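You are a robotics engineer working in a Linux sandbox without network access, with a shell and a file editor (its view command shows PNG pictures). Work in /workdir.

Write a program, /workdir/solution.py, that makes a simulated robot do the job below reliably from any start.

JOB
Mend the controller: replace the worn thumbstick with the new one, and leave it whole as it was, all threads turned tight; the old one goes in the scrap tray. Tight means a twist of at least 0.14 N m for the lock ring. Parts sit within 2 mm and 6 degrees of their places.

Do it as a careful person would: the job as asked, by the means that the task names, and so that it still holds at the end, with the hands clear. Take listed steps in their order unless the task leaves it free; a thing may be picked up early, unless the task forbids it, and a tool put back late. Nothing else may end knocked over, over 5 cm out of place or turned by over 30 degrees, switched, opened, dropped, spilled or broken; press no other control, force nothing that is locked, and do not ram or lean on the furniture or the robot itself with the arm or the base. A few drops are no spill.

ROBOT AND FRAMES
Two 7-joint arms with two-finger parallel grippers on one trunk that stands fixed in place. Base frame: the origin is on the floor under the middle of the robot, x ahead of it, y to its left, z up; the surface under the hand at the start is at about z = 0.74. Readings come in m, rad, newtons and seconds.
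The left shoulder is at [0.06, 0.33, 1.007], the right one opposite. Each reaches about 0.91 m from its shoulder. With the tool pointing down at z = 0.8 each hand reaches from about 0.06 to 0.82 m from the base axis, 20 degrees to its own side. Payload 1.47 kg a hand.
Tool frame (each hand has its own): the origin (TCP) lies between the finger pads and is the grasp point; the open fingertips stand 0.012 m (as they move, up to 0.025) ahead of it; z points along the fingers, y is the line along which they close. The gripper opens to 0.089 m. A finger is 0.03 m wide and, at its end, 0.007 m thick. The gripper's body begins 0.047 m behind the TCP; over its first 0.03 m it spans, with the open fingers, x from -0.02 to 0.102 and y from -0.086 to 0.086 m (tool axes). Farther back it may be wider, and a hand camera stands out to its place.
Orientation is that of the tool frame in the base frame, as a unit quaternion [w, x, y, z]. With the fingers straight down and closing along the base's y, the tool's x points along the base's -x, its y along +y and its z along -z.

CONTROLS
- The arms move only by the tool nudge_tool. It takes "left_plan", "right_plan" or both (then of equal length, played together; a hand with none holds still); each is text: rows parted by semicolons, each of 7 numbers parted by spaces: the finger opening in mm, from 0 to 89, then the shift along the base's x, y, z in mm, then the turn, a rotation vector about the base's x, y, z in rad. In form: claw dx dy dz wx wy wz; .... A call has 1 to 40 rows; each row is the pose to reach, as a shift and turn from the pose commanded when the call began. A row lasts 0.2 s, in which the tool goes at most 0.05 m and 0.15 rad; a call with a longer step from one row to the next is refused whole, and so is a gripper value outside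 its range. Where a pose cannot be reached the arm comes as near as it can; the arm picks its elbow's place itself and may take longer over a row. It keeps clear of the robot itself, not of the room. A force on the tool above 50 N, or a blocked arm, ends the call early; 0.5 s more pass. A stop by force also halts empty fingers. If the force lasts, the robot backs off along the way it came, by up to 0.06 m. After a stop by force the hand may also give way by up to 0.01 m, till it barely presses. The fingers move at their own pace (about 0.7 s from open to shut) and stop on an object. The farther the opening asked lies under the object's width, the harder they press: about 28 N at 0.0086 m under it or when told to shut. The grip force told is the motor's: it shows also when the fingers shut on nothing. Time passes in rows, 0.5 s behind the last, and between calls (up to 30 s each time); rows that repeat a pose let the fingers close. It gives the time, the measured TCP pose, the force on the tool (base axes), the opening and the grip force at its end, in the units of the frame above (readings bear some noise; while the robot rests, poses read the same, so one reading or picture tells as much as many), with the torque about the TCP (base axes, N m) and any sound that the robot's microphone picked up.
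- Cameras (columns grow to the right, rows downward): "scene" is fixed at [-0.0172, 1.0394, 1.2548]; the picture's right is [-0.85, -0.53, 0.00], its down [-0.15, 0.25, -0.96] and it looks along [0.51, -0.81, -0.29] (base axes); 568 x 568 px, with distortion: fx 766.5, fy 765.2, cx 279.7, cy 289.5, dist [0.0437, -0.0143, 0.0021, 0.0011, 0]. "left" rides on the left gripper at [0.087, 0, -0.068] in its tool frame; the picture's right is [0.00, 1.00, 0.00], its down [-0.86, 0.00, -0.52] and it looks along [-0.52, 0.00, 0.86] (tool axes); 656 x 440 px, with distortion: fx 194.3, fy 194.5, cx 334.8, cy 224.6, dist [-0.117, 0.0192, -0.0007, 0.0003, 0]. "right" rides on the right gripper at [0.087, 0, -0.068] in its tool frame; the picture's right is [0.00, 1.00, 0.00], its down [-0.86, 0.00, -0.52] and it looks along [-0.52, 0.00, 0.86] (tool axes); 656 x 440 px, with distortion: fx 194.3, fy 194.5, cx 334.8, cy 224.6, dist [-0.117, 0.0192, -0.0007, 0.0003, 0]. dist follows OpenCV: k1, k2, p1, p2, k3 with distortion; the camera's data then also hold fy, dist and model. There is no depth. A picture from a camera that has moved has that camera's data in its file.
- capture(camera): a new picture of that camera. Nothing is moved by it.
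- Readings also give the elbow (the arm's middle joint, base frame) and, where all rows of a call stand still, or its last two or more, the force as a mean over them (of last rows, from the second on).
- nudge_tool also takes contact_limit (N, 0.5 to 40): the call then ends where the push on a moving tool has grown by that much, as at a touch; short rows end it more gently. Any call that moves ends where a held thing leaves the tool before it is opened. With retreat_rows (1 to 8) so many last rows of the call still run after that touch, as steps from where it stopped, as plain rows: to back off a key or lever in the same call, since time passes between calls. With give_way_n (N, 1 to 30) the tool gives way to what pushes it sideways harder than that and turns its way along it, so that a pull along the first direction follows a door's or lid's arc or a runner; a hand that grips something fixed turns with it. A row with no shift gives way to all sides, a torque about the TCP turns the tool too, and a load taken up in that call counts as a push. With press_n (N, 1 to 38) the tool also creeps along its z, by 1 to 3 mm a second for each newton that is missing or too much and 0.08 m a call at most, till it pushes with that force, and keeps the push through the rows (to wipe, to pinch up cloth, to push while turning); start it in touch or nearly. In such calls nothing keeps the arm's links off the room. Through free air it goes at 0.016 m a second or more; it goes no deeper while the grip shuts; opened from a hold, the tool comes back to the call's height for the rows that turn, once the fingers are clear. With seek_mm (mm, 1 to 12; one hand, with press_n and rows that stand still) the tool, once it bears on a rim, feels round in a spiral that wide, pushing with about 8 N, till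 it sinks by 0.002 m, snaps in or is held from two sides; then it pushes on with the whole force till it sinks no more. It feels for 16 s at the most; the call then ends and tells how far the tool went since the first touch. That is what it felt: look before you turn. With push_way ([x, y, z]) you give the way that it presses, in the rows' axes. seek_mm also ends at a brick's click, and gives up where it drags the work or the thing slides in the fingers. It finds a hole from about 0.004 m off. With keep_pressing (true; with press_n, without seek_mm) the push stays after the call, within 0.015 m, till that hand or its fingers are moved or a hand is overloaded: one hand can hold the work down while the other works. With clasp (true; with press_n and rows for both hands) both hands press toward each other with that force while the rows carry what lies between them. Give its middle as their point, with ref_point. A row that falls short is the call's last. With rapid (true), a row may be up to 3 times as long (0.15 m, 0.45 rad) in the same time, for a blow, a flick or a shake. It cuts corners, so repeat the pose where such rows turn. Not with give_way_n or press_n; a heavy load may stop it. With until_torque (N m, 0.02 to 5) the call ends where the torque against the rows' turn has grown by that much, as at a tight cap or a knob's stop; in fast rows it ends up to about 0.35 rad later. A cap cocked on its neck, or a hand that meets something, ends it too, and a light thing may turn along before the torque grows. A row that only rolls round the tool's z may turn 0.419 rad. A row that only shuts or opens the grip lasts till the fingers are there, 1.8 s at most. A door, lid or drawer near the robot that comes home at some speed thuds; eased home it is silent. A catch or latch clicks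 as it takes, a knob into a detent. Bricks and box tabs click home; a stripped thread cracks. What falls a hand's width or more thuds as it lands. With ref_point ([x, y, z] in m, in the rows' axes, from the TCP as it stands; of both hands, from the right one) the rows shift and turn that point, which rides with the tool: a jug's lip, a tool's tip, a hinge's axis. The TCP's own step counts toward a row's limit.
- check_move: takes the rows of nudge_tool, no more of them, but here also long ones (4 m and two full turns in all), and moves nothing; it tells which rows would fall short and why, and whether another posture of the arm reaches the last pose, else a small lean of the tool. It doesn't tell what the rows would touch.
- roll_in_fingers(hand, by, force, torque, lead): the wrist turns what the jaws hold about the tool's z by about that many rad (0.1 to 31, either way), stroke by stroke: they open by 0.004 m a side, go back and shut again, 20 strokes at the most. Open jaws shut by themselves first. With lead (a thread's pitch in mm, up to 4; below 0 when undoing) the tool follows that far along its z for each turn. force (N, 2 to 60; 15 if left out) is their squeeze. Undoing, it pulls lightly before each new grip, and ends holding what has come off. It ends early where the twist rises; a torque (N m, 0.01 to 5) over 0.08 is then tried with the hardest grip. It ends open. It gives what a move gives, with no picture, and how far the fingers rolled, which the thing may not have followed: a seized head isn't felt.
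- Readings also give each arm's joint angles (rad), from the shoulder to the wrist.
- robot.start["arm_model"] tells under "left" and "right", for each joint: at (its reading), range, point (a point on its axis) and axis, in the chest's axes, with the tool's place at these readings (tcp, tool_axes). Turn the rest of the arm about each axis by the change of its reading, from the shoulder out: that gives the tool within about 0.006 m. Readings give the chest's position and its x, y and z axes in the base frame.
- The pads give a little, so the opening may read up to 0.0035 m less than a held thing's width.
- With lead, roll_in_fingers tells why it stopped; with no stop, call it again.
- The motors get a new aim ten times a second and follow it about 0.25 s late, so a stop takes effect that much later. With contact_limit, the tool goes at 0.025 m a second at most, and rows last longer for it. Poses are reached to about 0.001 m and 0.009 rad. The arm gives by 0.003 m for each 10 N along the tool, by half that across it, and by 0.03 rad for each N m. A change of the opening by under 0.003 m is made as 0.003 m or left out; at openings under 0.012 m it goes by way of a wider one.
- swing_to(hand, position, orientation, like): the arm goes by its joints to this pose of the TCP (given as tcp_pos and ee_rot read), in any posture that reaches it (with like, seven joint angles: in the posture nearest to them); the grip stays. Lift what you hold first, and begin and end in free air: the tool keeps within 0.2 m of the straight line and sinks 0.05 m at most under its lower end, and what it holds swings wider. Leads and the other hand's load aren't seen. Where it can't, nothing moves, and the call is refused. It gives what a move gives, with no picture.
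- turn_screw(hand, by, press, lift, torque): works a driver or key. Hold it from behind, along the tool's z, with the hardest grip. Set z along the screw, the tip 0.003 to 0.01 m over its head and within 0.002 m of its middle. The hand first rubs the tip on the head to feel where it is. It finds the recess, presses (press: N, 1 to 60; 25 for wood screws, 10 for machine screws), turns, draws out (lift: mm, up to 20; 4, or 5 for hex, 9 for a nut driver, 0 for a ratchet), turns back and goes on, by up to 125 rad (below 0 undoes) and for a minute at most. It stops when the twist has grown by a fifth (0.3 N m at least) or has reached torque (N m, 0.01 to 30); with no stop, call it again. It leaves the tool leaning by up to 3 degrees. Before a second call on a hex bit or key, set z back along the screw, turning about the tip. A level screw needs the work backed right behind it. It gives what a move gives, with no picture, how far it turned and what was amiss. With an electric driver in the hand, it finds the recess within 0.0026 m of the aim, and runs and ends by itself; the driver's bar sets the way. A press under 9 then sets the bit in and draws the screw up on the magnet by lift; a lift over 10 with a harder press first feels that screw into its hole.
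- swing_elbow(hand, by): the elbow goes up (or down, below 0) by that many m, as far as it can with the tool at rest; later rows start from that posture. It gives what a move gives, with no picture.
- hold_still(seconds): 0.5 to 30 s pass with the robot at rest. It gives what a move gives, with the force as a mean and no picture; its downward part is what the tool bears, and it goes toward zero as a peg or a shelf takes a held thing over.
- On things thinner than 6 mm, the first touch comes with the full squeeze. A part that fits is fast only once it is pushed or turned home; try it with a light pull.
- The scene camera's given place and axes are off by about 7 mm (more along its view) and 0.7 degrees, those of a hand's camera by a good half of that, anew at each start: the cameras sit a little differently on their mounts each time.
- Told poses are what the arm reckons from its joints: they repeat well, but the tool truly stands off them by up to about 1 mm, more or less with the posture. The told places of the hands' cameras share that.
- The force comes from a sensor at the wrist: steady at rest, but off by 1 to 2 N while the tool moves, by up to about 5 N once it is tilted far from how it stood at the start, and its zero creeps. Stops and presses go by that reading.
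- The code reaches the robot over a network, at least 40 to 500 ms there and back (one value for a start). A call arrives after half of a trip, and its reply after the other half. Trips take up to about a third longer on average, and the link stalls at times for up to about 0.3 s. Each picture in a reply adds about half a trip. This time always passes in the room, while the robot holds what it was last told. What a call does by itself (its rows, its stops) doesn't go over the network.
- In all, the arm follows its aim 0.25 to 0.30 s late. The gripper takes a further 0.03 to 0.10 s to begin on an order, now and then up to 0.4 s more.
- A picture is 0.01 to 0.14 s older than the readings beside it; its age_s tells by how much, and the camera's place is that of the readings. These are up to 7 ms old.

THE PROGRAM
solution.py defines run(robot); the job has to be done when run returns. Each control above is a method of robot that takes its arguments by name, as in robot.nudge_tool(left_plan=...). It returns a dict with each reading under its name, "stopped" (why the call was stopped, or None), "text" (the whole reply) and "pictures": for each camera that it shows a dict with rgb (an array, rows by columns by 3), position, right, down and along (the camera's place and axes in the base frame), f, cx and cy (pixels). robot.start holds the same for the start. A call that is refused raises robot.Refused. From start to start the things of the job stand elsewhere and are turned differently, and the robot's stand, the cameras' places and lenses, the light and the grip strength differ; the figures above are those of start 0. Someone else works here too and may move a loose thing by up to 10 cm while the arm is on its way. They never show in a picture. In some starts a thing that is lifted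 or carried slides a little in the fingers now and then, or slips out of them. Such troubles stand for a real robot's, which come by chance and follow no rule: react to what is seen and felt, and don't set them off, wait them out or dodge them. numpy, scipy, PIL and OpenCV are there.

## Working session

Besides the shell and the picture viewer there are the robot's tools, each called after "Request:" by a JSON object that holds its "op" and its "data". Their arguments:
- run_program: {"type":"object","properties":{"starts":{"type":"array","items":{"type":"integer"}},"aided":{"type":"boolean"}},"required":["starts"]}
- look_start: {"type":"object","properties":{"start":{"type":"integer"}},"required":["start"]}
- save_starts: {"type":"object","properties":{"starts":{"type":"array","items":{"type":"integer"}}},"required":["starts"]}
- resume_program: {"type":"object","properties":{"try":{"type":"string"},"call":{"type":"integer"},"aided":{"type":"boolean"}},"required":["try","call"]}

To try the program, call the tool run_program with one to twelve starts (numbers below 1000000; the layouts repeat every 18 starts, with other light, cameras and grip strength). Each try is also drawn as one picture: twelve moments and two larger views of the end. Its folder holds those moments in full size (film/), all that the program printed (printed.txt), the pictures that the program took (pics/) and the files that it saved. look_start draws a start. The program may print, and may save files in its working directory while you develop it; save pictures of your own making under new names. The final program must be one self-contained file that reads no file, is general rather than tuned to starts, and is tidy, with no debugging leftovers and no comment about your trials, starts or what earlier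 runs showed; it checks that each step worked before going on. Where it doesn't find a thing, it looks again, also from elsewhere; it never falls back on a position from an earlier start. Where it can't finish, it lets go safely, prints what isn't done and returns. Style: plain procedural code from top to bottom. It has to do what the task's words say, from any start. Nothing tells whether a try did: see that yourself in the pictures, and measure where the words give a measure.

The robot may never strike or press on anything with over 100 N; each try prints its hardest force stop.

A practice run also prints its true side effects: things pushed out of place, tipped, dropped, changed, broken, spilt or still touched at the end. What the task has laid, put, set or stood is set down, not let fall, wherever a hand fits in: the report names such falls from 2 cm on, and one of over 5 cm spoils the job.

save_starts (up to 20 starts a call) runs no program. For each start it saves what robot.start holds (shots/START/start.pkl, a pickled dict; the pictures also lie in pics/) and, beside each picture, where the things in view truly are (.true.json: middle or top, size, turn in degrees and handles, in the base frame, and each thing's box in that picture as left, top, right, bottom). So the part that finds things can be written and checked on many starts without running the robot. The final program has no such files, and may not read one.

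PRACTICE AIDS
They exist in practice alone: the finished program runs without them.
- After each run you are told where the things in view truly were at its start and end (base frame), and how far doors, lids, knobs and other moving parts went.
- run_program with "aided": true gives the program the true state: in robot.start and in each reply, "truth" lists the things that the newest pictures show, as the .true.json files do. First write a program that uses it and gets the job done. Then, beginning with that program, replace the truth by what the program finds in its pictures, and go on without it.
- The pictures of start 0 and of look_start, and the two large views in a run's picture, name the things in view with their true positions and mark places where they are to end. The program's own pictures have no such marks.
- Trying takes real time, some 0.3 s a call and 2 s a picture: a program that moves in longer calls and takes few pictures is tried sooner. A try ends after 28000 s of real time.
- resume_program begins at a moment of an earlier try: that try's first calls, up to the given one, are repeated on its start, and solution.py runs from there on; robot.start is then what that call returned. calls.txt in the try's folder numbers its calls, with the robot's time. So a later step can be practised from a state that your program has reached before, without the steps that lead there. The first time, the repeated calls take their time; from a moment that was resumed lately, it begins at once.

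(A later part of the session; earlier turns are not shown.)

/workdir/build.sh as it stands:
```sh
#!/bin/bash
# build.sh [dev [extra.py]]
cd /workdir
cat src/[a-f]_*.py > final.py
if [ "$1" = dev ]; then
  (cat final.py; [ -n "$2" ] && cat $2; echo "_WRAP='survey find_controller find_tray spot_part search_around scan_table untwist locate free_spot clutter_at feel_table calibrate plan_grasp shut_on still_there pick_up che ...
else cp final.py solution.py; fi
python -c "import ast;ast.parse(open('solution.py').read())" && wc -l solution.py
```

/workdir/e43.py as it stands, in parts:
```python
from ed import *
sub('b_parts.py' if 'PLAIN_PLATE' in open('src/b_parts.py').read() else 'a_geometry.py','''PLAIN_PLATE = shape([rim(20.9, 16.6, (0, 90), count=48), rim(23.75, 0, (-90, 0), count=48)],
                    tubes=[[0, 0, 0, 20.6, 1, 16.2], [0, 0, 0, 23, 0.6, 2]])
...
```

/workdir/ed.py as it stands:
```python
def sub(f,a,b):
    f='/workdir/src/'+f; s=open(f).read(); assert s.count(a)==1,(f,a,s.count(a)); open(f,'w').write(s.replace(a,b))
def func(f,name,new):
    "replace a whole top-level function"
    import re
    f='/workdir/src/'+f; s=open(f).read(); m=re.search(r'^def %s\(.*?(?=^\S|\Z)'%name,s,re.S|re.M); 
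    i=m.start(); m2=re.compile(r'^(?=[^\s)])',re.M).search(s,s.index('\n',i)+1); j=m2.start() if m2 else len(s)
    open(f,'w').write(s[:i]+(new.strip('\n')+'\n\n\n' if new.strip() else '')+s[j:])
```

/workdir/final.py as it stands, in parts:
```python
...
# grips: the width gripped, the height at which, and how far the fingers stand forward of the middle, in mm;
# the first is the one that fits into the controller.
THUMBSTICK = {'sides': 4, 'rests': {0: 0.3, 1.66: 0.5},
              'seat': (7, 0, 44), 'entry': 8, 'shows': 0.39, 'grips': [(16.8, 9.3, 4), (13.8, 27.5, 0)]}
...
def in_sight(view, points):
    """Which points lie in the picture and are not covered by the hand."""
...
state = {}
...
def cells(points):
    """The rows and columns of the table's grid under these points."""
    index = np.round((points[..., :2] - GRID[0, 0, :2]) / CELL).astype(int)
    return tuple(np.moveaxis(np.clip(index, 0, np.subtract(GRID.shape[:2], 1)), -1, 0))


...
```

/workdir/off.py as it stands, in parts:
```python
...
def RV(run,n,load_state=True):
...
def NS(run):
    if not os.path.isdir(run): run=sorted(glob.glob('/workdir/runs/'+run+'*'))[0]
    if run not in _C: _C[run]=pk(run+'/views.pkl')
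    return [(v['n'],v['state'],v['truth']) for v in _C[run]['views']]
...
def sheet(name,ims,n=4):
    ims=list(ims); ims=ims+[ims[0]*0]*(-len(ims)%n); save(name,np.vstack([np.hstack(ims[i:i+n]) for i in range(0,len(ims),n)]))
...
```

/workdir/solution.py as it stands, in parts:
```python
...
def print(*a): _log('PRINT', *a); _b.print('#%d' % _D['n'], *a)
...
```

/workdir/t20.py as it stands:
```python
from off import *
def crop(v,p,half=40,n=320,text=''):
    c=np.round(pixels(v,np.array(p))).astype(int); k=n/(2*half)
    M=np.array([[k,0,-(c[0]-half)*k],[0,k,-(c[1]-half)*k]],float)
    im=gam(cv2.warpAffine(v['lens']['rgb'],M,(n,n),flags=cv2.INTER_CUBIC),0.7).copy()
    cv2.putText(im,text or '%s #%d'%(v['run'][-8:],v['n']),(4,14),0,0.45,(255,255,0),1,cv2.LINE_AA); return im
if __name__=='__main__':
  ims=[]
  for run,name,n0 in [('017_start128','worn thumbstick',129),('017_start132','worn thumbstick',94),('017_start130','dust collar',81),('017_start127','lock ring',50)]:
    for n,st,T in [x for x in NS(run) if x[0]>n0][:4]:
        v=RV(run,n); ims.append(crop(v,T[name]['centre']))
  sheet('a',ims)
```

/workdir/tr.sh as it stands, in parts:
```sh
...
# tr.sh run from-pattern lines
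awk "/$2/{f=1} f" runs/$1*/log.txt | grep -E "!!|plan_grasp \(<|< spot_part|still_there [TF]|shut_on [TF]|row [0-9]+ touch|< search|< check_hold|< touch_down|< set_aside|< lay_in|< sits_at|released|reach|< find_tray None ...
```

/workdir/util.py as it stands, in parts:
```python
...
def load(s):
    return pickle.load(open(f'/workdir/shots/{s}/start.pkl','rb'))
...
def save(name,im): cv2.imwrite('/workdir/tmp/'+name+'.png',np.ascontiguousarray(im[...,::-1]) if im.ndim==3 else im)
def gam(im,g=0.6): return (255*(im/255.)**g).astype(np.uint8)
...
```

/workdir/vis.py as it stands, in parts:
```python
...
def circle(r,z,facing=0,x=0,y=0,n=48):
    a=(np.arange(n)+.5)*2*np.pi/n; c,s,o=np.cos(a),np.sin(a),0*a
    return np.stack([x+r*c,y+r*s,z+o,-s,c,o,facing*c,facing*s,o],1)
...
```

```bash
cd /workdir && grep -n -E "released|!!|< spot_part|< search|< scan" runs/024_start179/log.txt | cut -c1-150 | sed -n 5,50p; cat > t48.py <<'EOF'
from t20 import *
run='024_start179'
ims=[]
for n,st,T in [x for x in NS(run) if x[0]>61]:
    v=RV(run,n); c=np.array(T['face plate']['centre'])
    if in_sight(v,c[None])[0]: ims.append(crop(v,c,half=50,n=260,text='#%d %s'%(n,np.round(v['camera'][:3,3],2))))
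S=state['surroundings']; im=np.dstack([(S>0)*120+np.minimum(S*400,120)]*3).astype(np.uint8); r,c_=cells(c); cv2.circle(im,(int(c_),int(r)),9,(255,0,255),1)
ims=ims[:9]+[cv2.resize(np.ascontiguousarray(im[::-1,::-1][:,60:420]),(260,260))]
sheet('a',ims,5)
EOF
python t48.py
```

```text
90:      !!MOVED #40 lock ring [0.675, 0.04, 0.788] -90.0 -> [0.675, 0.041, 0.798] 51.0 1 tcp [0.6735, 0.0391, 0.8155]
101:    !!SLIDE #43 lock ring [-0.3   1.83 17.8 ] [ 1.47  0.17 17.81] [0.675, 0.04, 0.837] -40.0 1 0.0545
103:    !!SLIDE #44 lock ring [ 1.47  0.17 17.81] [ 0.24 -1.96 17.52] [0.64, 0.187, 0.837] -90.0 0 0.0545
117:      released lock ring [0.64, 0.187, 0.746] -90.0 0
140:    !!DROP face plate [0.62 0.09 0.85]
142:    !!SLIDE #61 face plate [ 1.3  -1.52 20.61] [ 237.36 -173.05   90.78] [0.846, 0.276, 0.762] -45.0 99 0.0299
148:      released face plate [0.846, 0.276, 0.762] -45.0 99
152:      < spot_part None 2.9s T [0.846, 0.276, 0.762] -45.0 99 
157:        < spot_part <[632.3  86.2 763.2] yaw -18.4 up 100.3> 3.2s T [0.846, 0.276, 0.762] -45.0 99 
161:        < spot_part <[632.9  87.3 763.2] yaw -17.6 up 100.3> 4.3s T [0.846, 0.276, 0.762] -45.0 99 
164:        < spot_part None 3.6s T [0.846, 0.276, 0.762] -45.0 99 
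168:        < spot_part <[323.9 -32.6 763.2] yaw -80.8 up 100.3> 6.0s T [0.846, 0.276, 0.762] -45.0 99 
174:        < spot_part <[599.2  83.4 763.2] yaw -90.2 up 100.3> 0.7s T [0.846, 0.276, 0.762] -45.0 99 
179:        < spot_part <[ 295.7 -142.2  763.2] yaw -94.0 up 100.3> 6.4s T [0.846, 0.276, 0.762] -45.0 99 
182:        < spot_part None 5.9s T [0.846, 0.276, 0.762] -45.0 99 
186:        < spot_part None 3.0s T [0.846, 0.276, 0.762] -45.0 99 
190:        < spot_part None 5.0s T [0.846, 0.276, 0.762] -45.0 99 
193:        < spot_part None 5.6s T [0.846, 0.276, 0.762] -45.0 99 
197:        < spot_part <[631.   91.  763.2] yaw -16.4 up 100.3> 4.3s T [0.846, 0.276, 0.762] -45.0 99 
202:        < spot_part <[633.1  88.5 763.2] yaw -28.8 up 100.3> 4.8s T [0.846, 0.276, 0.762] -45.0 99 
205:        < spot_part None 3.2s T [0.846, 0.276, 0.762] -45.0 99 
206:      < scan_table (None, None) 115.2s T [0.846, 0.276, 0.762] -45.0 99 
291:      < search_around (<[638.2 176.2 768.5] yaw 77.1 up 163.8>, view#96) 121.3s T [0.846, 0.276, 0.762] -45.0 99 
307:      < spot_part None 3.6s T [0.846, 0.276, 0.762] -45.0 99 
314:        < spot_part <[630.2 197.  763.2] yaw 105.9 up 100.3> 4.2s T [0.846, 0.276, 0.762] -45.0 99 
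321:        < spot_part <[633.1 198.6 763.2] yaw 115.8 up 100.3> 5.3s T [0.846, 0.276, 0.762] -45.0 99 
324:        < spot_part None 2.6s T [0.846, 0.276, 0.762] -45.0 99 
331:        < spot_part <[631.8 171.3 763.2] yaw -120.1 up 100.3> 5.7s T [0.846, 0.276, 0.762] -45.0 99 
334:        < spot_part None 4.9s T [0.846, 0.276, 0.762] -45.0 99 
342:        < spot_part <[639.1 170.3 763.2] yaw 93.1 up 100.3> 0.8s T [0.846, 0.276, 0.762] -45.0 99 
349:        < spot_part <[636.8 182.8 763.2] yaw 87.6 up 100.3> 0.8s T [0.846, 0.276, 0.762] -45.0 99 
357:        < spot_part <[637.9 180.7 763.2] yaw 13.6 up 100.3> 0.8s T [0.846, 0.276, 0.762] -45.0 99 
366:        < spot_part <[619.  184.8 763.2] yaw -165.3 up 100.3> 3.0s T [0.846, 0.276, 0.762] -45.0 99 
369:        < spot_part None 2.6s T [0.846, 0.276, 0.762] -45.0 99 
372:        < spot_part None 5.2s T [0.846, 0.276, 0.762] -45.0 99 
378:        < spot_part <[631.7 171.6 763.2] yaw 62.2 up 100.3> 0.8s T [0.846, 0.276, 0.762] -45.0 99 
386:        < spot_part <[635.9 170.2 763.2] yaw 78.3 up 100.3> 0.8s T [0.846, 0.276, 0.762] -45.0 99 
389:        < spot_part None 3.0s T [0.846, 0.276, 0.762] -45.0 99 
395:        < spot_part <[641.  182.4 763.2] yaw -62.9 up 100.3> 3.8s T [0.846, 0.276, 0.762] -45.0 99 
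400:        < spot_part <[641.5 180.4 763.2] yaw -64.0 up 100.3> 3.7s T [0.846, 0.276, 0.762] -45.0 99 
403:        < spot_part None 3.0s T [0.846, 0.276, 0.762] -45.0 99 
404:      < scan_table (None, None) 119.6s T [0.846, 0.276, 0.762] -45.0 99 
471:      < search_around (None, view#145) 63.2s T [0.846, 0.276, 0.762] -45.0 99 
481:        < spot_part <[633.1 185.5 763.2] yaw -62.5 up 100.3> 2.6s T [0.846, 0.276, 0.762] -45.0 99 
488:        < spot_part <[637.9 189.  739.7] yaw -133.2 up 0.0> 2.1s T [0.846, 0.276, 0.762] -45.0 99 
494:        < spot_part <[635.3 171.2 763.2] yaw -123.8 up 100.3> 4.7s T [0.846, 0.276, 0.762] -45.0 99 
```

View /workdir/tmp/a.png

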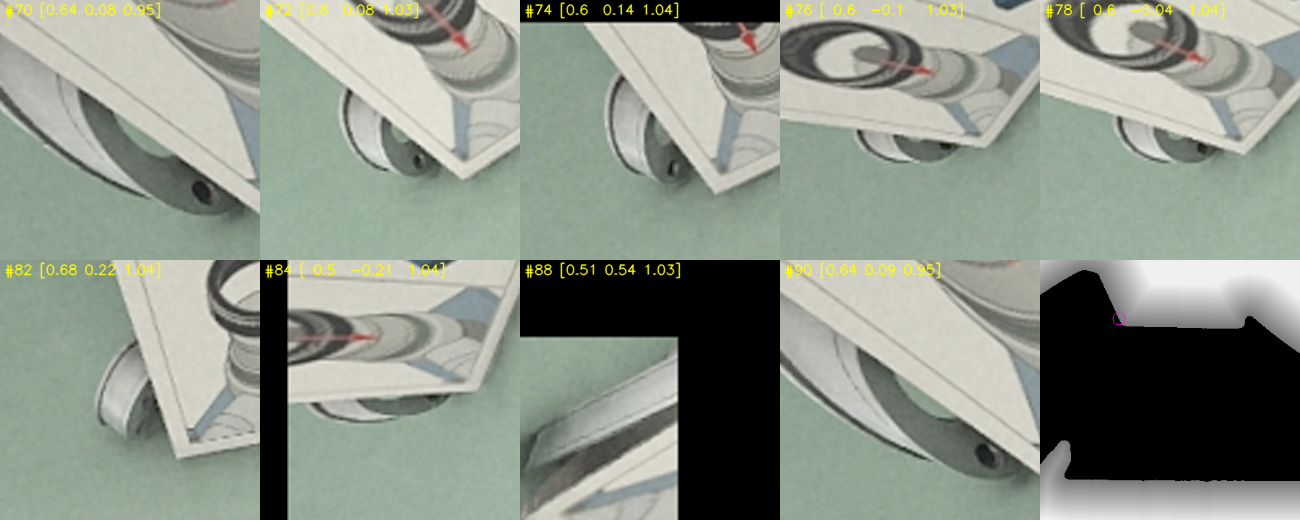

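```bash
cd /workdir && cat > e45.py <<'EOF'
from ed import *
sub('b_parts.py','''# the first is the one that fits into the controller.
''','''# the first is the one that fits into the controller. reversible: it is the same either way up.
''')
EOF
python e45.py; ./build.sh; awk 'length>120' final.py; python -m pyflakes solution.py 2>&1 | head; grep -n -i -E "truth|open\(|pickle|debug|start [0-9]|trial|TODO" solution.py; python - <<'EOF'
import ast,re
s=open('/workdir/solution.py').read(); t=ast.parse(s)
names=[n.name for n in t.body if isinstance(n,ast.FunctionDef)]+[x.id for n in t.body if isinstance(n,ast.Assign) for tt in n.targets for x in ast.walk(tt) if isinstance(x,ast.Name)]
print([n for n in names if len(re.findall(r'\b'+n+r'\b',s))<2])
EOF
sed -n '/^def match_controller/,/^def tray_still_there/p;/^def survey/,/^# -----.*picking/p' solution.py; cp -r src tmp/src_v3b
```

```text
1356 solution.py
python3.13: No module named pyflakes
[]
def match_controller(view, guesses):
    """The controller's pose near one of the guesses, as a camera that sits a little off sees it, and its quality."""
    coarse, fine = square(0.024, 0.002, (-0.012, 0, 0.012)), square(0.006, MM, np.arange(-4, 5) * 3 * MM)
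    _, pose = best(best_shift(view, CONTROLLER, guess, coarse) for guess in guesses)
    _, pose = best(best_shift(view, CONTROLLER, nudged(pose, turn=(0, 0, yaw)), fine) for yaw in (-0.03, 0, 0.03))
    return fit([view], CONTROLLER, pose, (0.01, 0.01, 0.01, 0, 0, 0.05))[:2]


def find_controller(views):
    """The blue patch that looks like the controller, at one place, in two views at least."""
    sightings = []
    for view in views:
        for points in patches(from_above(view, tint(view['image'], BLUE), 6 * MM) > 0.12, 0.002)[:5]:
            middle = (points.min(0) + points.max(0)) / 2 + [0, 0, state['table']]
            long_axis = np.linalg.svd(points - points.mean(0), full_matrices=False)[2][0]
            yaws = np.arctan2(long_axis[1], long_axis[0]) + np.add.outer([0, np.pi], np.arange(-0.24, 0.25, 0.06))
            pose, quality = match_controller(view, [frame(middle, (0, 0, yaw)) @ frame((0.037, 0, 0))
                                                    for yaw in yaws.ravel()])
            if quality > 0.52:
                sightings.append((quality, raised(pose, state['table'] - pose[2, 3])))
    for _, pose in ranked(sightings):
        agreeing = [other[:3, 3] for _, other in sightings if np.linalg.norm(pose[:3, 3] - other[:3, 3]) < 0.025]
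        if len(agreeing) >= 2:
            return frame(np.mean(agreeing, 0), (0, 0, heading(pose)))
    return None


def find_tray(*views):
    """The pose of the red patch that has the tray's size, from the last of the views that shows it whole."""
    for view in reversed(views):
        for points in patches(from_above(view, tint(view['image'], RED), 0.024) > 0.45, 0.004):
            (x, y), sides, degrees = cv2.minAreaRect((points[:, :2] / MM).astype(np.float32))
            if 100 < max(sides) < 130 and 76 < min(sides) < 105:
                yaw = np.radians(degrees + 90 * (sides[0] < sides[1]))
                return frame((x * MM, y * MM, state['table']), (0, 0, yaw))
    return None


def tray_still_there():
def survey():
    """Finds the controller and the tray roughly; returns the views that were taken."""
    views = []
    for station in STATIONS:
        views.append(look_down(station, 0.22))
        if len(views) >= 3:
            state['controller'], state['tray'] = find_controller(views), find_tray(*views)
            if state['controller'] is not None and state['tray'] is not None:
                return views
    raise RuntimeError('the controller or the scrap tray was not found')


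def feel_table(spot):
    """Touches a bare place lightly with the fingertips, and corrects all heights by what that shows."""
    set_fingers(0.02)
    start = hand_pose(spot + [0, 0, tip_ahead(0.02) + 0.02], heading(state['controller']))
    travel(start)
    if not lower(raised(start, -0.04), 3):
        raise RuntimeError('the table was not felt')
    higher = tool()[2, 3] - tip_ahead(0.02) - state['table']
    state['table'] += higher
    for pose in state['controller'], state['tray'], *state['places'].values():
        pose[2, 3] += higher
    state['camera_correction'] = state['camera_correction'] @ frame(higher * look()['camera'][2, :3])


def calibrate():
    """Looks at the controller from several sides, and works out both its pose and how the camera really sits."""
    rough = state['controller']
    views, sightings = [], []
    for yaw, back, height in [(0, 60, 190), (1.6, 0, 120), (0, 0, 120), (0, 70, 120),
                              (-1.6, 70, 120), (-1.6, 0, 110), (-1.4, 30, 140)]:
        travel(rough @ frame(turn=(0, 0, yaw)) @ hand_pose((-back * MM, 0, height * MM), 0))
        view = look()
        pose, quality = match_controller(view, [rough])
        if quality > 0.4:
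            views.append(view)
            sightings.append(pixels(view, apply(pose, CONTROLLER['edges'][::20, :3])))
    if len(views) < 5:
        return False

    def misses(by):
        points = apply(nudged(rough, (by[0], by[1], 0), (0, 0, by[2])), CONTROLLER['edges'][::20, :3])
        return np.ravel([pixels(dict(view, camera=view['camera'] @ frame(by[3:6], by[6:])), points) - seen
                         for view, seen in zip(views, sightings)])

    by = least_squares(misses, np.zeros(9), loss='soft_l1', x_scale=MM).x
    first = frame(by[3:6], by[6:])
    pose, quality, second = fit([dict(view, camera=view['camera'] @ first) for view in views], CONTROLLER,
                                nudged(rough, (by[0], by[1], 0), (0, 0, by[2])), (0.01, 0.01, 0, 0, 0, 0.02),
                                camera_slack=(0.01,) * 3 + (0.02,) * 3, reaches=(2, 1.5, 1.2, 1.2))
    state['controller'] = pose
    state['camera_correction'] = state['camera_correction'] @ first @ second
    return quality > 0.45


def get_bearings():
    """Finds the controller, the tray and the new thumbstick, and measures the camera and the table."""
    raise_right_arm()
    balance_colours()
    views = survey()
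    if not (calibrate() or calibrate()):
        raise RuntimeError('the controller could not be measured')
    views = [dict(view, camera=view['camera'] @ state['camera_correction']) for view in views]
    tray = find_tray(*views)
    if tray is not None:
        state['tray'] = tray
    map_surroundings(views)
    name = 'new thumbstick'
    sightings = [(view, spot_part(view, name)) for view in views]
    fits = [fit_resting([view], name, pose)[::-1] for view, pose in sightings if pose is not None]
    if fits:
        state['places'][name] = best(fits)[1]
    locate(name)
    feel_table(free_spot(None))


# ---------------------------------------------------------------- picking up and setting down
```

Request:
{"op": "run_program", "data": {"starts": [200,201,202,203,204,205,206,207,208,209,210,211], "aided": false}}

```text
start 200: the program ran to its end; ended at 725 s after 255 calls; force stops 0; side effects: none; picture: runs/025_start200/film.png
truly, at the start (base frame, m): new thumbstick middle [0.535, 0.025, 0.756], turned 61.0 degrees; face plate middle [0.625, 0.09, 0.798], turned -90.0 degrees; lock ring middle [0.625, 0.09, 0.788], turned -90.0 degrees; worn thumbstick middle [0.632, 0.09, 0.8], turned -90.0 degrees; scrap tray top [0.601, -0.104, 0.744], turned -43.0 degrees; scrap tray middle [0.601, -0.104, 0.753], turned -43.0 degrees
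truly, at the end (base frame, m): new thumbstick middle [0.632, 0.09, 0.801], turned 90.0 degrees; face plate middle [0.626, 0.09, 0.798], turned -89.0 degrees; lock ring middle [0.625, 0.09, 0.788], turned -91.0 degrees; worn thumbstick middle [0.594, -0.099, 0.76], turned -129.0 degrees; scrap tray top [0.601, -0.104, 0.744], turned -43.0 degrees; scrap tray middle [0.601, -0.104, 0.753], turned -43.0 degrees; leaflet middle [0.869, -0.048, 0.873], turned -99.0 degrees
The controller is mended, and the worn thumbstick is in the scrap tray.

start 201: the program ran to its end; ended at 561 s after 244 calls; force stops 0; side effects: none; picture: runs/025_start201/film.png
truly, at the start (base frame, m): new thumbstick middle [0.517, -0.048, 0.756], turned 174.0 degrees; face plate middle [0.625, 0.09, 0.798], turned -90.0 degrees; lock ring middle [0.625, 0.09, 0.788], turned -90.0 degrees; worn thumbstick middle [0.632, 0.09, 0.8], turned -90.0 degrees; scrap tray top [0.677, -0.04, 0.744], turned -91.0 degrees; scrap tray middle [0.677, -0.04, 0.753], turned -91.0 degrees
truly, at the end (base frame, m): new thumbstick middle [0.632, 0.09, 0.801], turned 180.0 degrees; face plate middle [0.626, 0.09, 0.798], turned -90.0 degrees; lock ring middle [0.625, 0.09, 0.788], turned -89.0 degrees; worn thumbstick middle [0.671, -0.036, 0.76], turned -121.0 degrees; scrap tray top [0.677, -0.04, 0.744], turned -91.0 degrees; scrap tray middle [0.677, -0.04, 0.753], turned -91.0 degrees; leaflet middle [0.855, 0.03, 0.873], turned -84.0 degrees
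The controller is mended, and the worn thumbstick is in the scrap tray.

start 202: the program ran to its end; ended at 529 s after 220 calls; force stops 0; side effects: none; picture: runs/025_start202/film.png
truly, at the start (base frame, m): new thumbstick middle [0.614, 0.023, 0.756], turned 138.0 degrees; face plate middle [0.675, 0.14, 0.798], turned -90.0 degrees; lock ring middle [0.675, 0.14, 0.788], turned -90.0 degrees; worn thumbstick middle [0.682, 0.14, 0.8], turned -90.0 degrees; scrap tray top [0.635, -0.15, 0.744], turned 169.0 degrees; scrap tray middle [0.635, -0.15, 0.753], turned 169.0 degrees
truly, at the end (base frame, m): new thumbstick middle [0.682, 0.14, 0.8], turned -180.0 degrees; face plate middle [0.675, 0.14, 0.798], turned -90.0 degrees; lock ring middle [0.675, 0.14, 0.788], turned -91.0 degrees; worn thumbstick middle [0.631, -0.146, 0.76], turned -130.0 degrees; scrap tray top [0.635, -0.15, 0.744], turned 169.0 degrees; leaflet middle [0.871, 0.238, 0.873], turned -76.0 degrees; scrap tray middle [0.635, -0.15, 0.753], turned 169.0 degrees
The controller is mended, and the worn thumbstick is in the scrap tray.

start 203: the program ran to its end; ended at 673 s after 240 calls; force stops 0; side effects: none; picture: runs/025_start203/film.png
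truly, at the start (base frame, m): new thumbstick middle [0.706, -0.094, 0.756], turned -179.0 degrees; dust collar middle [0.632, -0.01, 0.799], turned -90.0 degrees; face plate middle [0.625, -0.01, 0.798], turned -90.0 degrees; lock ring middle [0.625, -0.01, 0.788], turned -90.0 degrees; worn thumbstick middle [0.632, -0.01, 0.8], turned -90.0 degrees; scrap tray top [0.65, -0.195, 0.744], turned -91.0 degrees; scrap tray middle [0.65, -0.195, 0.753], turned -91.0 degrees
truly, at the end (base frame, m): new thumbstick middle [0.632, -0.01, 0.801], turned 180.0 degrees; dust collar middle [0.632, -0.01, 0.799], turned -90.0 degrees; face plate middle [0.626, -0.01, 0.798], turned -90.0 degrees; lock ring middle [0.625, -0.01, 0.788], turned -91.0 degrees; worn thumbstick middle [0.649, -0.194, 0.76], turned -132.0 degrees; scrap tray top [0.65, -0.195, 0.744], turned -91.0 degrees; leaflet middle [0.846, -0.091, 0.873], turned -95.0 degrees; scrap tray middle [0.65, -0.195, 0.753], turned -91.0 degrees
The controller is mended, and the worn thumbstick is in the scrap tray.

start 204: the program ran to its end; ended at 605 s after 229 calls; force stops 0; side effects: none; picture: runs/025_start204/film.png
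truly, at the start (base frame, m): new thumbstick middle [0.482, -0.099, 0.756], turned -148.0 degrees; face plate middle [0.625, 0.09, 0.798], turned -90.0 degrees; lock ring middle [0.625, 0.09, 0.788], turned -90.0 degrees; worn thumbstick middle [0.632, 0.09, 0.8], turned -90.0 degrees; scrap tray top [0.677, -0.08, 0.744], turned -16.0 degrees; scrap tray middle [0.677, -0.08, 0.753], turned -16.0 degrees
truly, at the end (base frame, m): new thumbstick middle [0.632, 0.09, 0.801], turned -180.0 degrees; face plate middle [0.624, 0.09, 0.798], turned -89.0 degrees; lock ring middle [0.625, 0.09, 0.788], turned -87.0 degrees; worn thumbstick middle [0.673, -0.077, 0.76], turned -124.0 degrees; scrap tray top [0.677, -0.08, 0.744], turned -16.0 degrees; scrap tray middle [0.677, -0.08, 0.753], turned -16.0 degrees; leaflet middle [0.879, 0.025, 0.873], turned -86.0 degrees
The controller is mended, and the worn thumbstick is in the scrap tray.

start 205: the program ran to its end; ended at 607 s after 255 calls; force stops 0; side effects: none; picture: runs/025_start205/film.png
truly, at the start (base frame, m): new thumbstick middle [0.775, 0.025, 0.756], turned -179.0 degrees; face plate middle [0.725, 0.14, 0.798], turned -90.0 degrees; lock ring middle [0.725, 0.14, 0.788], turned -90.0 degrees; worn thumbstick middle [0.732, 0.14, 0.8], turned -90.0 degrees; scrap tray top [0.691, -0.106, 0.744], turned 3.0 degrees
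truly, at the end (base frame, m): new thumbstick middle [0.732, 0.14, 0.801], turned 180.0 degrees; face plate middle [0.725, 0.141, 0.798], turned -90.0 degrees; lock ring middle [0.725, 0.14, 0.788], turned -89.0 degrees; worn thumbstick middle [0.688, -0.104, 0.76], turned -125.0 degrees; scrap tray top [0.692, -0.106, 0.744], turned 3.0 degrees; leaflet middle [0.945, 0.033, 0.873], turned -97.0 degrees; scrap tray middle [0.692, -0.106, 0.753], turned 3.0 degrees
The controller is mended, and the worn thumbstick is in the scrap tray.

start 206: the program ran to its end; ended at 651 s after 255 calls; force stops 0; side effects: none; picture: runs/025_start206/film.png
truly, at the start (base frame, m): new thumbstick middle [0.651, -0.017, 0.756], turned -159.0 degrees; dust collar middle [0.632, 0.04, 0.799], turned -90.0 degrees; face plate middle [0.625, 0.04, 0.798], turned -90.0 degrees; lock ring middle [0.625, 0.04, 0.788], turned -90.0 degrees; worn thumbstick middle [0.632, 0.04, 0.8], turned -90.0 degrees; scrap tray top [0.608, -0.154, 0.744], turned -105.0 degrees; scrap tray middle [0.608, -0.154, 0.753], turned -105.0 degrees
truly, at the end (base frame, m): new thumbstick middle [0.632, 0.04, 0.801], turned -180.0 degrees; dust collar middle [0.633, 0.04, 0.799], turned -90.0 degrees; face plate middle [0.626, 0.04, 0.798], turned -90.0 degrees; lock ring middle [0.625, 0.04, 0.788], turned -84.0 degrees; worn thumbstick middle [0.603, -0.149, 0.76], turned -131.0 degrees; scrap tray top [0.608, -0.154, 0.744], turned -105.0 degrees; scrap tray middle [0.608, -0.154, 0.753], turned -105.0 degrees; leaflet middle [0.874, -0.07, 0.873], turned -77.0 degrees
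The controller is mended, and the worn thumbstick is in the scrap tray.

start 207: the program ran to its end; ended at 592 s after 241 calls; force stops 0; side effects: none; picture: runs/025_start207/film.png
truly, at the start (base frame, m): new thumbstick middle [0.53, 0.227, 0.756], turned 86.0 degrees; face plate middle [0.575, 0.09, 0.798], turned -90.0 degrees; lock ring middle [0.575, 0.09, 0.788], turned -90.0 degrees; worn thumbstick middle [0.582, 0.09, 0.8], turned -90.0 degrees; scrap tray top [0.473, -0.205, 0.744], turned 138.0 degrees; scrap tray middle [0.473, -0.205, 0.753], turned 138.0 degrees
truly, at the end (base frame, m): new thumbstick middle [0.582, 0.09, 0.8], turned 90.0 degrees; face plate middle [0.575, 0.091, 0.798], turned -87.0 degrees; lock ring middle [0.575, 0.09, 0.788], turned -89.0 degrees; worn thumbstick middle [0.47, -0.198, 0.76], turned -142.0 degrees; scrap tray top [0.473, -0.205, 0.744], turned 138.0 degrees; leaflet middle [0.812, 0.031, 0.873], turned -85.0 degrees; scrap tray middle [0.473, -0.205, 0.753], turned 138.0 degrees
The controller is mended, and the worn thumbstick is in the scrap tray.

start 208: the program ran to its end; ended at 639 s after 272 calls; force stops 0; side effects: none; picture: runs/025_start208/film.png
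truly, at the start (base frame, m): new thumbstick middle [0.652, -0.068, 0.756], turned -167.0 degrees; face plate middle [0.675, 0.04, 0.798], turned -90.0 degrees; lock ring middle [0.675, 0.04, 0.788], turned -90.0 degrees; worn thumbstick middle [0.682, 0.04, 0.8], turned -90.0 degrees; scrap tray top [0.556, -0.177, 0.744], turned -173.0 degrees; scrap tray middle [0.556, -0.177, 0.753], turned -173.0 degrees
truly, at the end (base frame, m): new thumbstick middle [0.682, 0.04, 0.801], turned -180.0 degrees; face plate middle [0.675, 0.04, 0.798], turned -90.0 degrees; lock ring middle [0.675, 0.04, 0.788], turned -87.0 degrees; worn thumbstick middle [0.55, -0.172, 0.76], turned -135.0 degrees; scrap tray top [0.556, -0.177, 0.744], turned -173.0 degrees; leaflet middle [0.907, -0.03, 0.873], turned -85.0 degrees; scrap tray middle [0.556, -0.177, 0.753], turned -173.0 degrees
The controller is mended, and the worn thumbstick is in the scrap tray.

start 209: the program ran to its end; ended at 591 s after 228 calls; force stops 0; side effects: none; picture: runs/025_start209/film.png
truly, at the start (base frame, m): new thumbstick middle [0.578, -0.003, 0.756], turned 85.0 degrees; face plate middle [0.575, 0.14, 0.798], turned -90.0 degrees; lock ring middle [0.575, 0.14, 0.788], turned -90.0 degrees; worn thumbstick middle [0.582, 0.14, 0.8], turned -90.0 degrees; scrap tray top [0.509, -0.189, 0.744], turned -81.0 degrees; scrap tray middle [0.509, -0.189, 0.753], turned -81.0 degrees
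truly, at the end (base frame, m): new thumbstick middle [0.582, 0.14, 0.801], turned 90.0 degrees; face plate middle [0.575, 0.14, 0.798], turned -90.0 degrees; lock ring middle [0.575, 0.14, 0.788], turned -87.0 degrees; worn thumbstick middle [0.505, -0.181, 0.76], turned -139.0 degrees; scrap tray top [0.509, -0.189, 0.744], turned -81.0 degrees; leaflet middle [0.838, 0.122, 0.873], turned -79.0 degrees; scrap tray middle [0.509, -0.189, 0.753], turned -81.0 degrees
The controller is mended, and the worn thumbstick is in the scrap tray.

start 210: the program ran to its end; ended at 615 s after 263 calls; force stops 0; side effects: none; picture: runs/025_start210/film.png
truly, at the start (base frame, m): new thumbstick middle [0.774, 0.042, 0.756], turned 108.0 degrees; face plate middle [0.725, 0.14, 0.798], turned -90.0 degrees; lock ring middle [0.725, 0.14, 0.788], turned -90.0 degrees; worn thumbstick middle [0.732, 0.14, 0.8], turned -90.0 degrees; scrap tray top [0.645, -0.101, 0.744], turned 164.0 degrees; scrap tray middle [0.645, -0.101, 0.753], turned 164.0 degrees
truly, at the end (base frame, m): new thumbstick middle [0.732, 0.14, 0.801], turned 90.0 degrees; face plate middle [0.725, 0.14, 0.798], turned -90.0 degrees; lock ring middle [0.725, 0.14, 0.788], turned -88.0 degrees; worn thumbstick middle [0.639, -0.097, 0.76], turned -126.0 degrees; scrap tray top [0.645, -0.101, 0.744], turned 164.0 degrees; leaflet middle [0.993, 0.154, 0.873], turned -96.0 degrees; scrap tray middle [0.645, -0.101, 0.753], turned 164.0 degrees
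The controller is mended, and the worn thumbstick is in the scrap tray.

start 211: the program ran to its end; ended at 688 s after 260 calls; force stops 0; side effects: none; picture: runs/025_start211/film.png
truly, at the start (base frame, m): new thumbstick middle [0.705, -0.013, 0.756], turned 165.0 degrees; face plate middle [0.675, 0.04, 0.798], turned -90.0 degrees; lock ring middle [0.675, 0.04, 0.788], turned -90.0 degrees; worn thumbstick middle [0.682, 0.04, 0.8], turned -90.0 degrees; scrap tray top [0.613, -0.089, 0.744], turned 88.0 degrees; scrap tray middle [0.613, -0.089, 0.753], turned 88.0 degrees
truly, at the end (base frame, m): new thumbstick middle [0.682, 0.04, 0.801], turned -180.0 degrees; face plate middle [0.674, 0.04, 0.798], turned -91.0 degrees; lock ring middle [0.675, 0.04, 0.788], turned -91.0 degrees; worn thumbstick middle [0.608, -0.084, 0.76], turned -127.0 degrees; scrap tray top [0.613, -0.089, 0.744], turned 88.0 degrees; scrap tray middle [0.613, -0.089, 0.753], turned 88.0 degrees; leaflet middle [0.916, 0.118, 0.873], turned -99.0 degrees
The controller is mended, and the worn thumbstick is in the scrap tray.
```

```bash
cd /workdir && tail -22 runs/025_start200/calls.txt | cut -c1-260; cat > t49.py <<'EOF'
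import sys,glob,os,cv2,numpy as np,json
from util import save,gam
ims=[]
for run in sorted(glob.glob('runs/%s*'%sys.argv[1])):
    fs=sorted(glob.glob(run+'/pics/*_left.png'),key=lambda f:int(os.path.basename(f).split('_')[0]))
    im=cv2.imread(fs[-2])[...,::-1]
    c=im[140:270,270:400]
    c=gam(cv2.resize(c,(300,300),interpolation=cv2.INTER_CUBIC),0.7).copy(); cv2.putText(c,run[-8:],(4,14),0,0.5,(255,255,0),1,cv2.LINE_AA); ims.append(c)
ims+=[ims[0]*0]*(-len(ims)%4)
save('a',np.vstack([np.hstack(ims[i:i+4]) for i in range(0,len(ims),4)]))
EOF
python t49.py 025
```

```text
234 627.6 s nudge_tool
235 631.6 s nudge_tool
236 633.7 s nudge_tool
237 635.5 s nudge_tool
238 637.4 s nudge_tool
239 639.2 s nudge_tool
240 644.6 s nudge_tool
241 646.4 s nudge_tool
242 648.4 s nudge_tool
243 650.2 s nudge_tool
244 699.9 s roll_in_fingers
245 701.4 s nudge_tool
246 703.8 s nudge_tool
247 705.3 s nudge_tool
248 708.3 s nudge_tool
249 710.1 s nudge_tool
250 714.2 s nudge_tool
251 717.0 s nudge_tool
252 717.6 s capture
253 721.9 s nudge_tool
254 722.4 s capture
255 724.9 s nudge_tool
```

View /workdir/tmp/a.png

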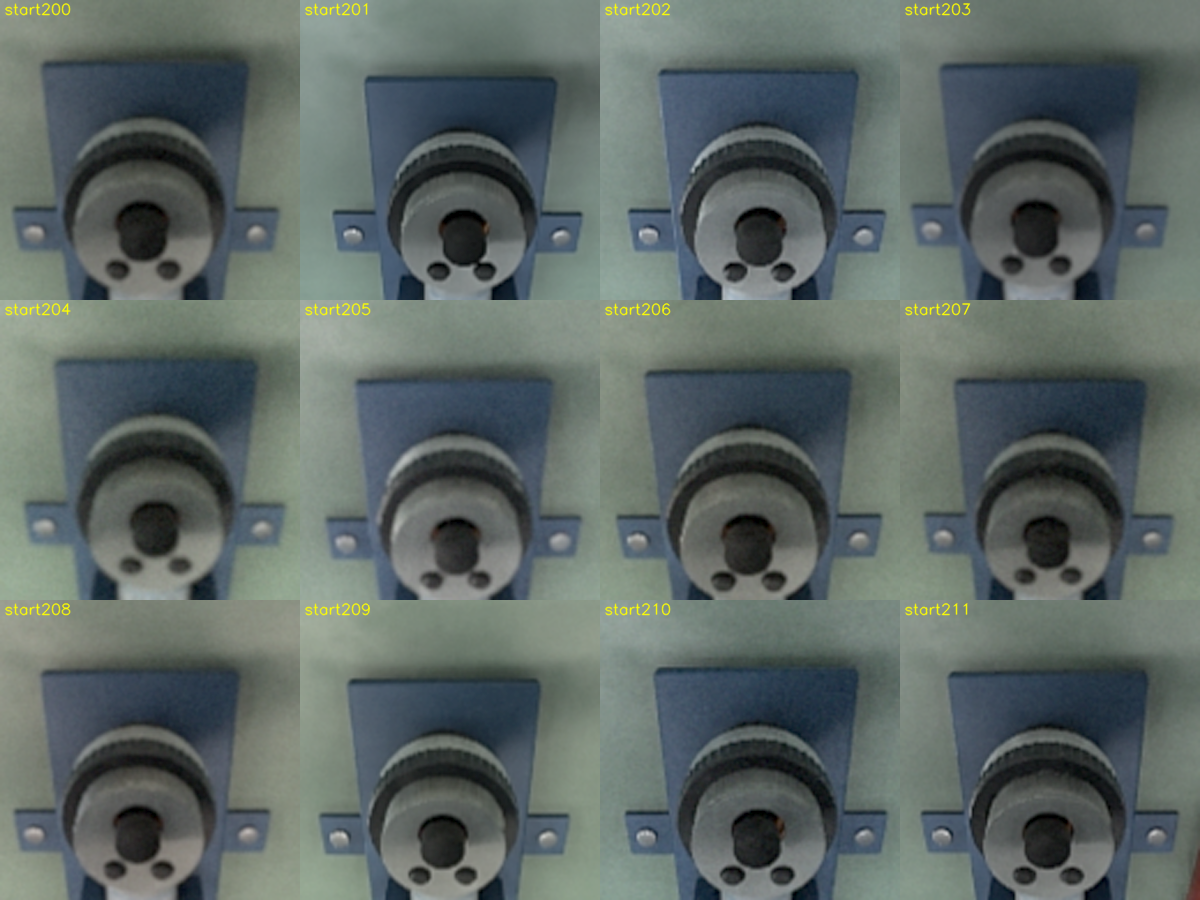

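```bash
cd /workdir && cat > t50.py <<'EOF'
import sys,glob,os,cv2,numpy as np,json
from util import save,gam
ims=[]
for run in sorted(glob.glob('runs/%s*'%sys.argv[1])):
    fs=sorted(glob.glob(run+'/pics/*_left.png'),key=lambda f:int(os.path.basename(f).split('_')[0]))
    P=[np.array(json.load(open(f[:-3]+'json'))['position']) for f in fs]
    same=[f for i,(f,p) in enumerate(zip(fs[:-1],P)) if np.linalg.norm(p-P[-2])<0.004 and np.linalg.norm(P[i+1]-P[-1])<0.004]
    im=cv2.imread(same[-4] if len(same)>=4 else fs[-1])[...,::-1]
    c=im[175:275,285:385]
    c=gam(cv2.resize(c,(200,200),interpolation=cv2.INTER_CUBIC),0.7).copy(); cv2.putText(c,run[-8:]+' n=%d'%len(same),(4,14),0,0.45,(255,255,0),1,cv2.LINE_AA); ims.append(c)
ims+=[ims[0]*0]*(-len(ims)%6)
save('a',np.vstack([np.hstack(ims[i:i+6]) for i in range(0,len(ims),6)]))
EOF
python t50.py 025; grep -h "until_torque" runs/02[0-4]*/log.txt | grep -o -E "Tz -?[0-9.]+|stopped in row [0-9]+.{0,70}" | sed -E 's/row [0-9]+/row N/' | sort | uniq -c | sort -rn | head -12; grep -h -A1 "until_torque" runs/023_start163/log.txt | cut -c1-420
```

```text
     41 stopped in row N (left hand): the torque grew by the amount asked; the commanded pose 
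     13 Tz 0.02
     10 Tz 0.03
      9 Tz 0.04
      5 Tz 0.01
      2 Tz 0.06
      2 Tz 0.05
    #221 t=592.2 nudge <[625.3 140.  808.2] yaw -134.0 up 179.7> F [0.0, 0.2, 0.3] Tz 0.03 gap 0.0537 27.7 q [ 0.1  0.6  0.3  1.7 -0.2  0.9 -1.9] stopped in row 6 (left hand): the torque grew by the amount asked; the commanded pose is n  {'until_torque': 0.19}
    ["left joints allow a turn about the tool's z of: [1.571, -5.585]", 'stopped in row 6 (left hand): the torque grew by the amount asked; the commanded pose is now the measured one']
```

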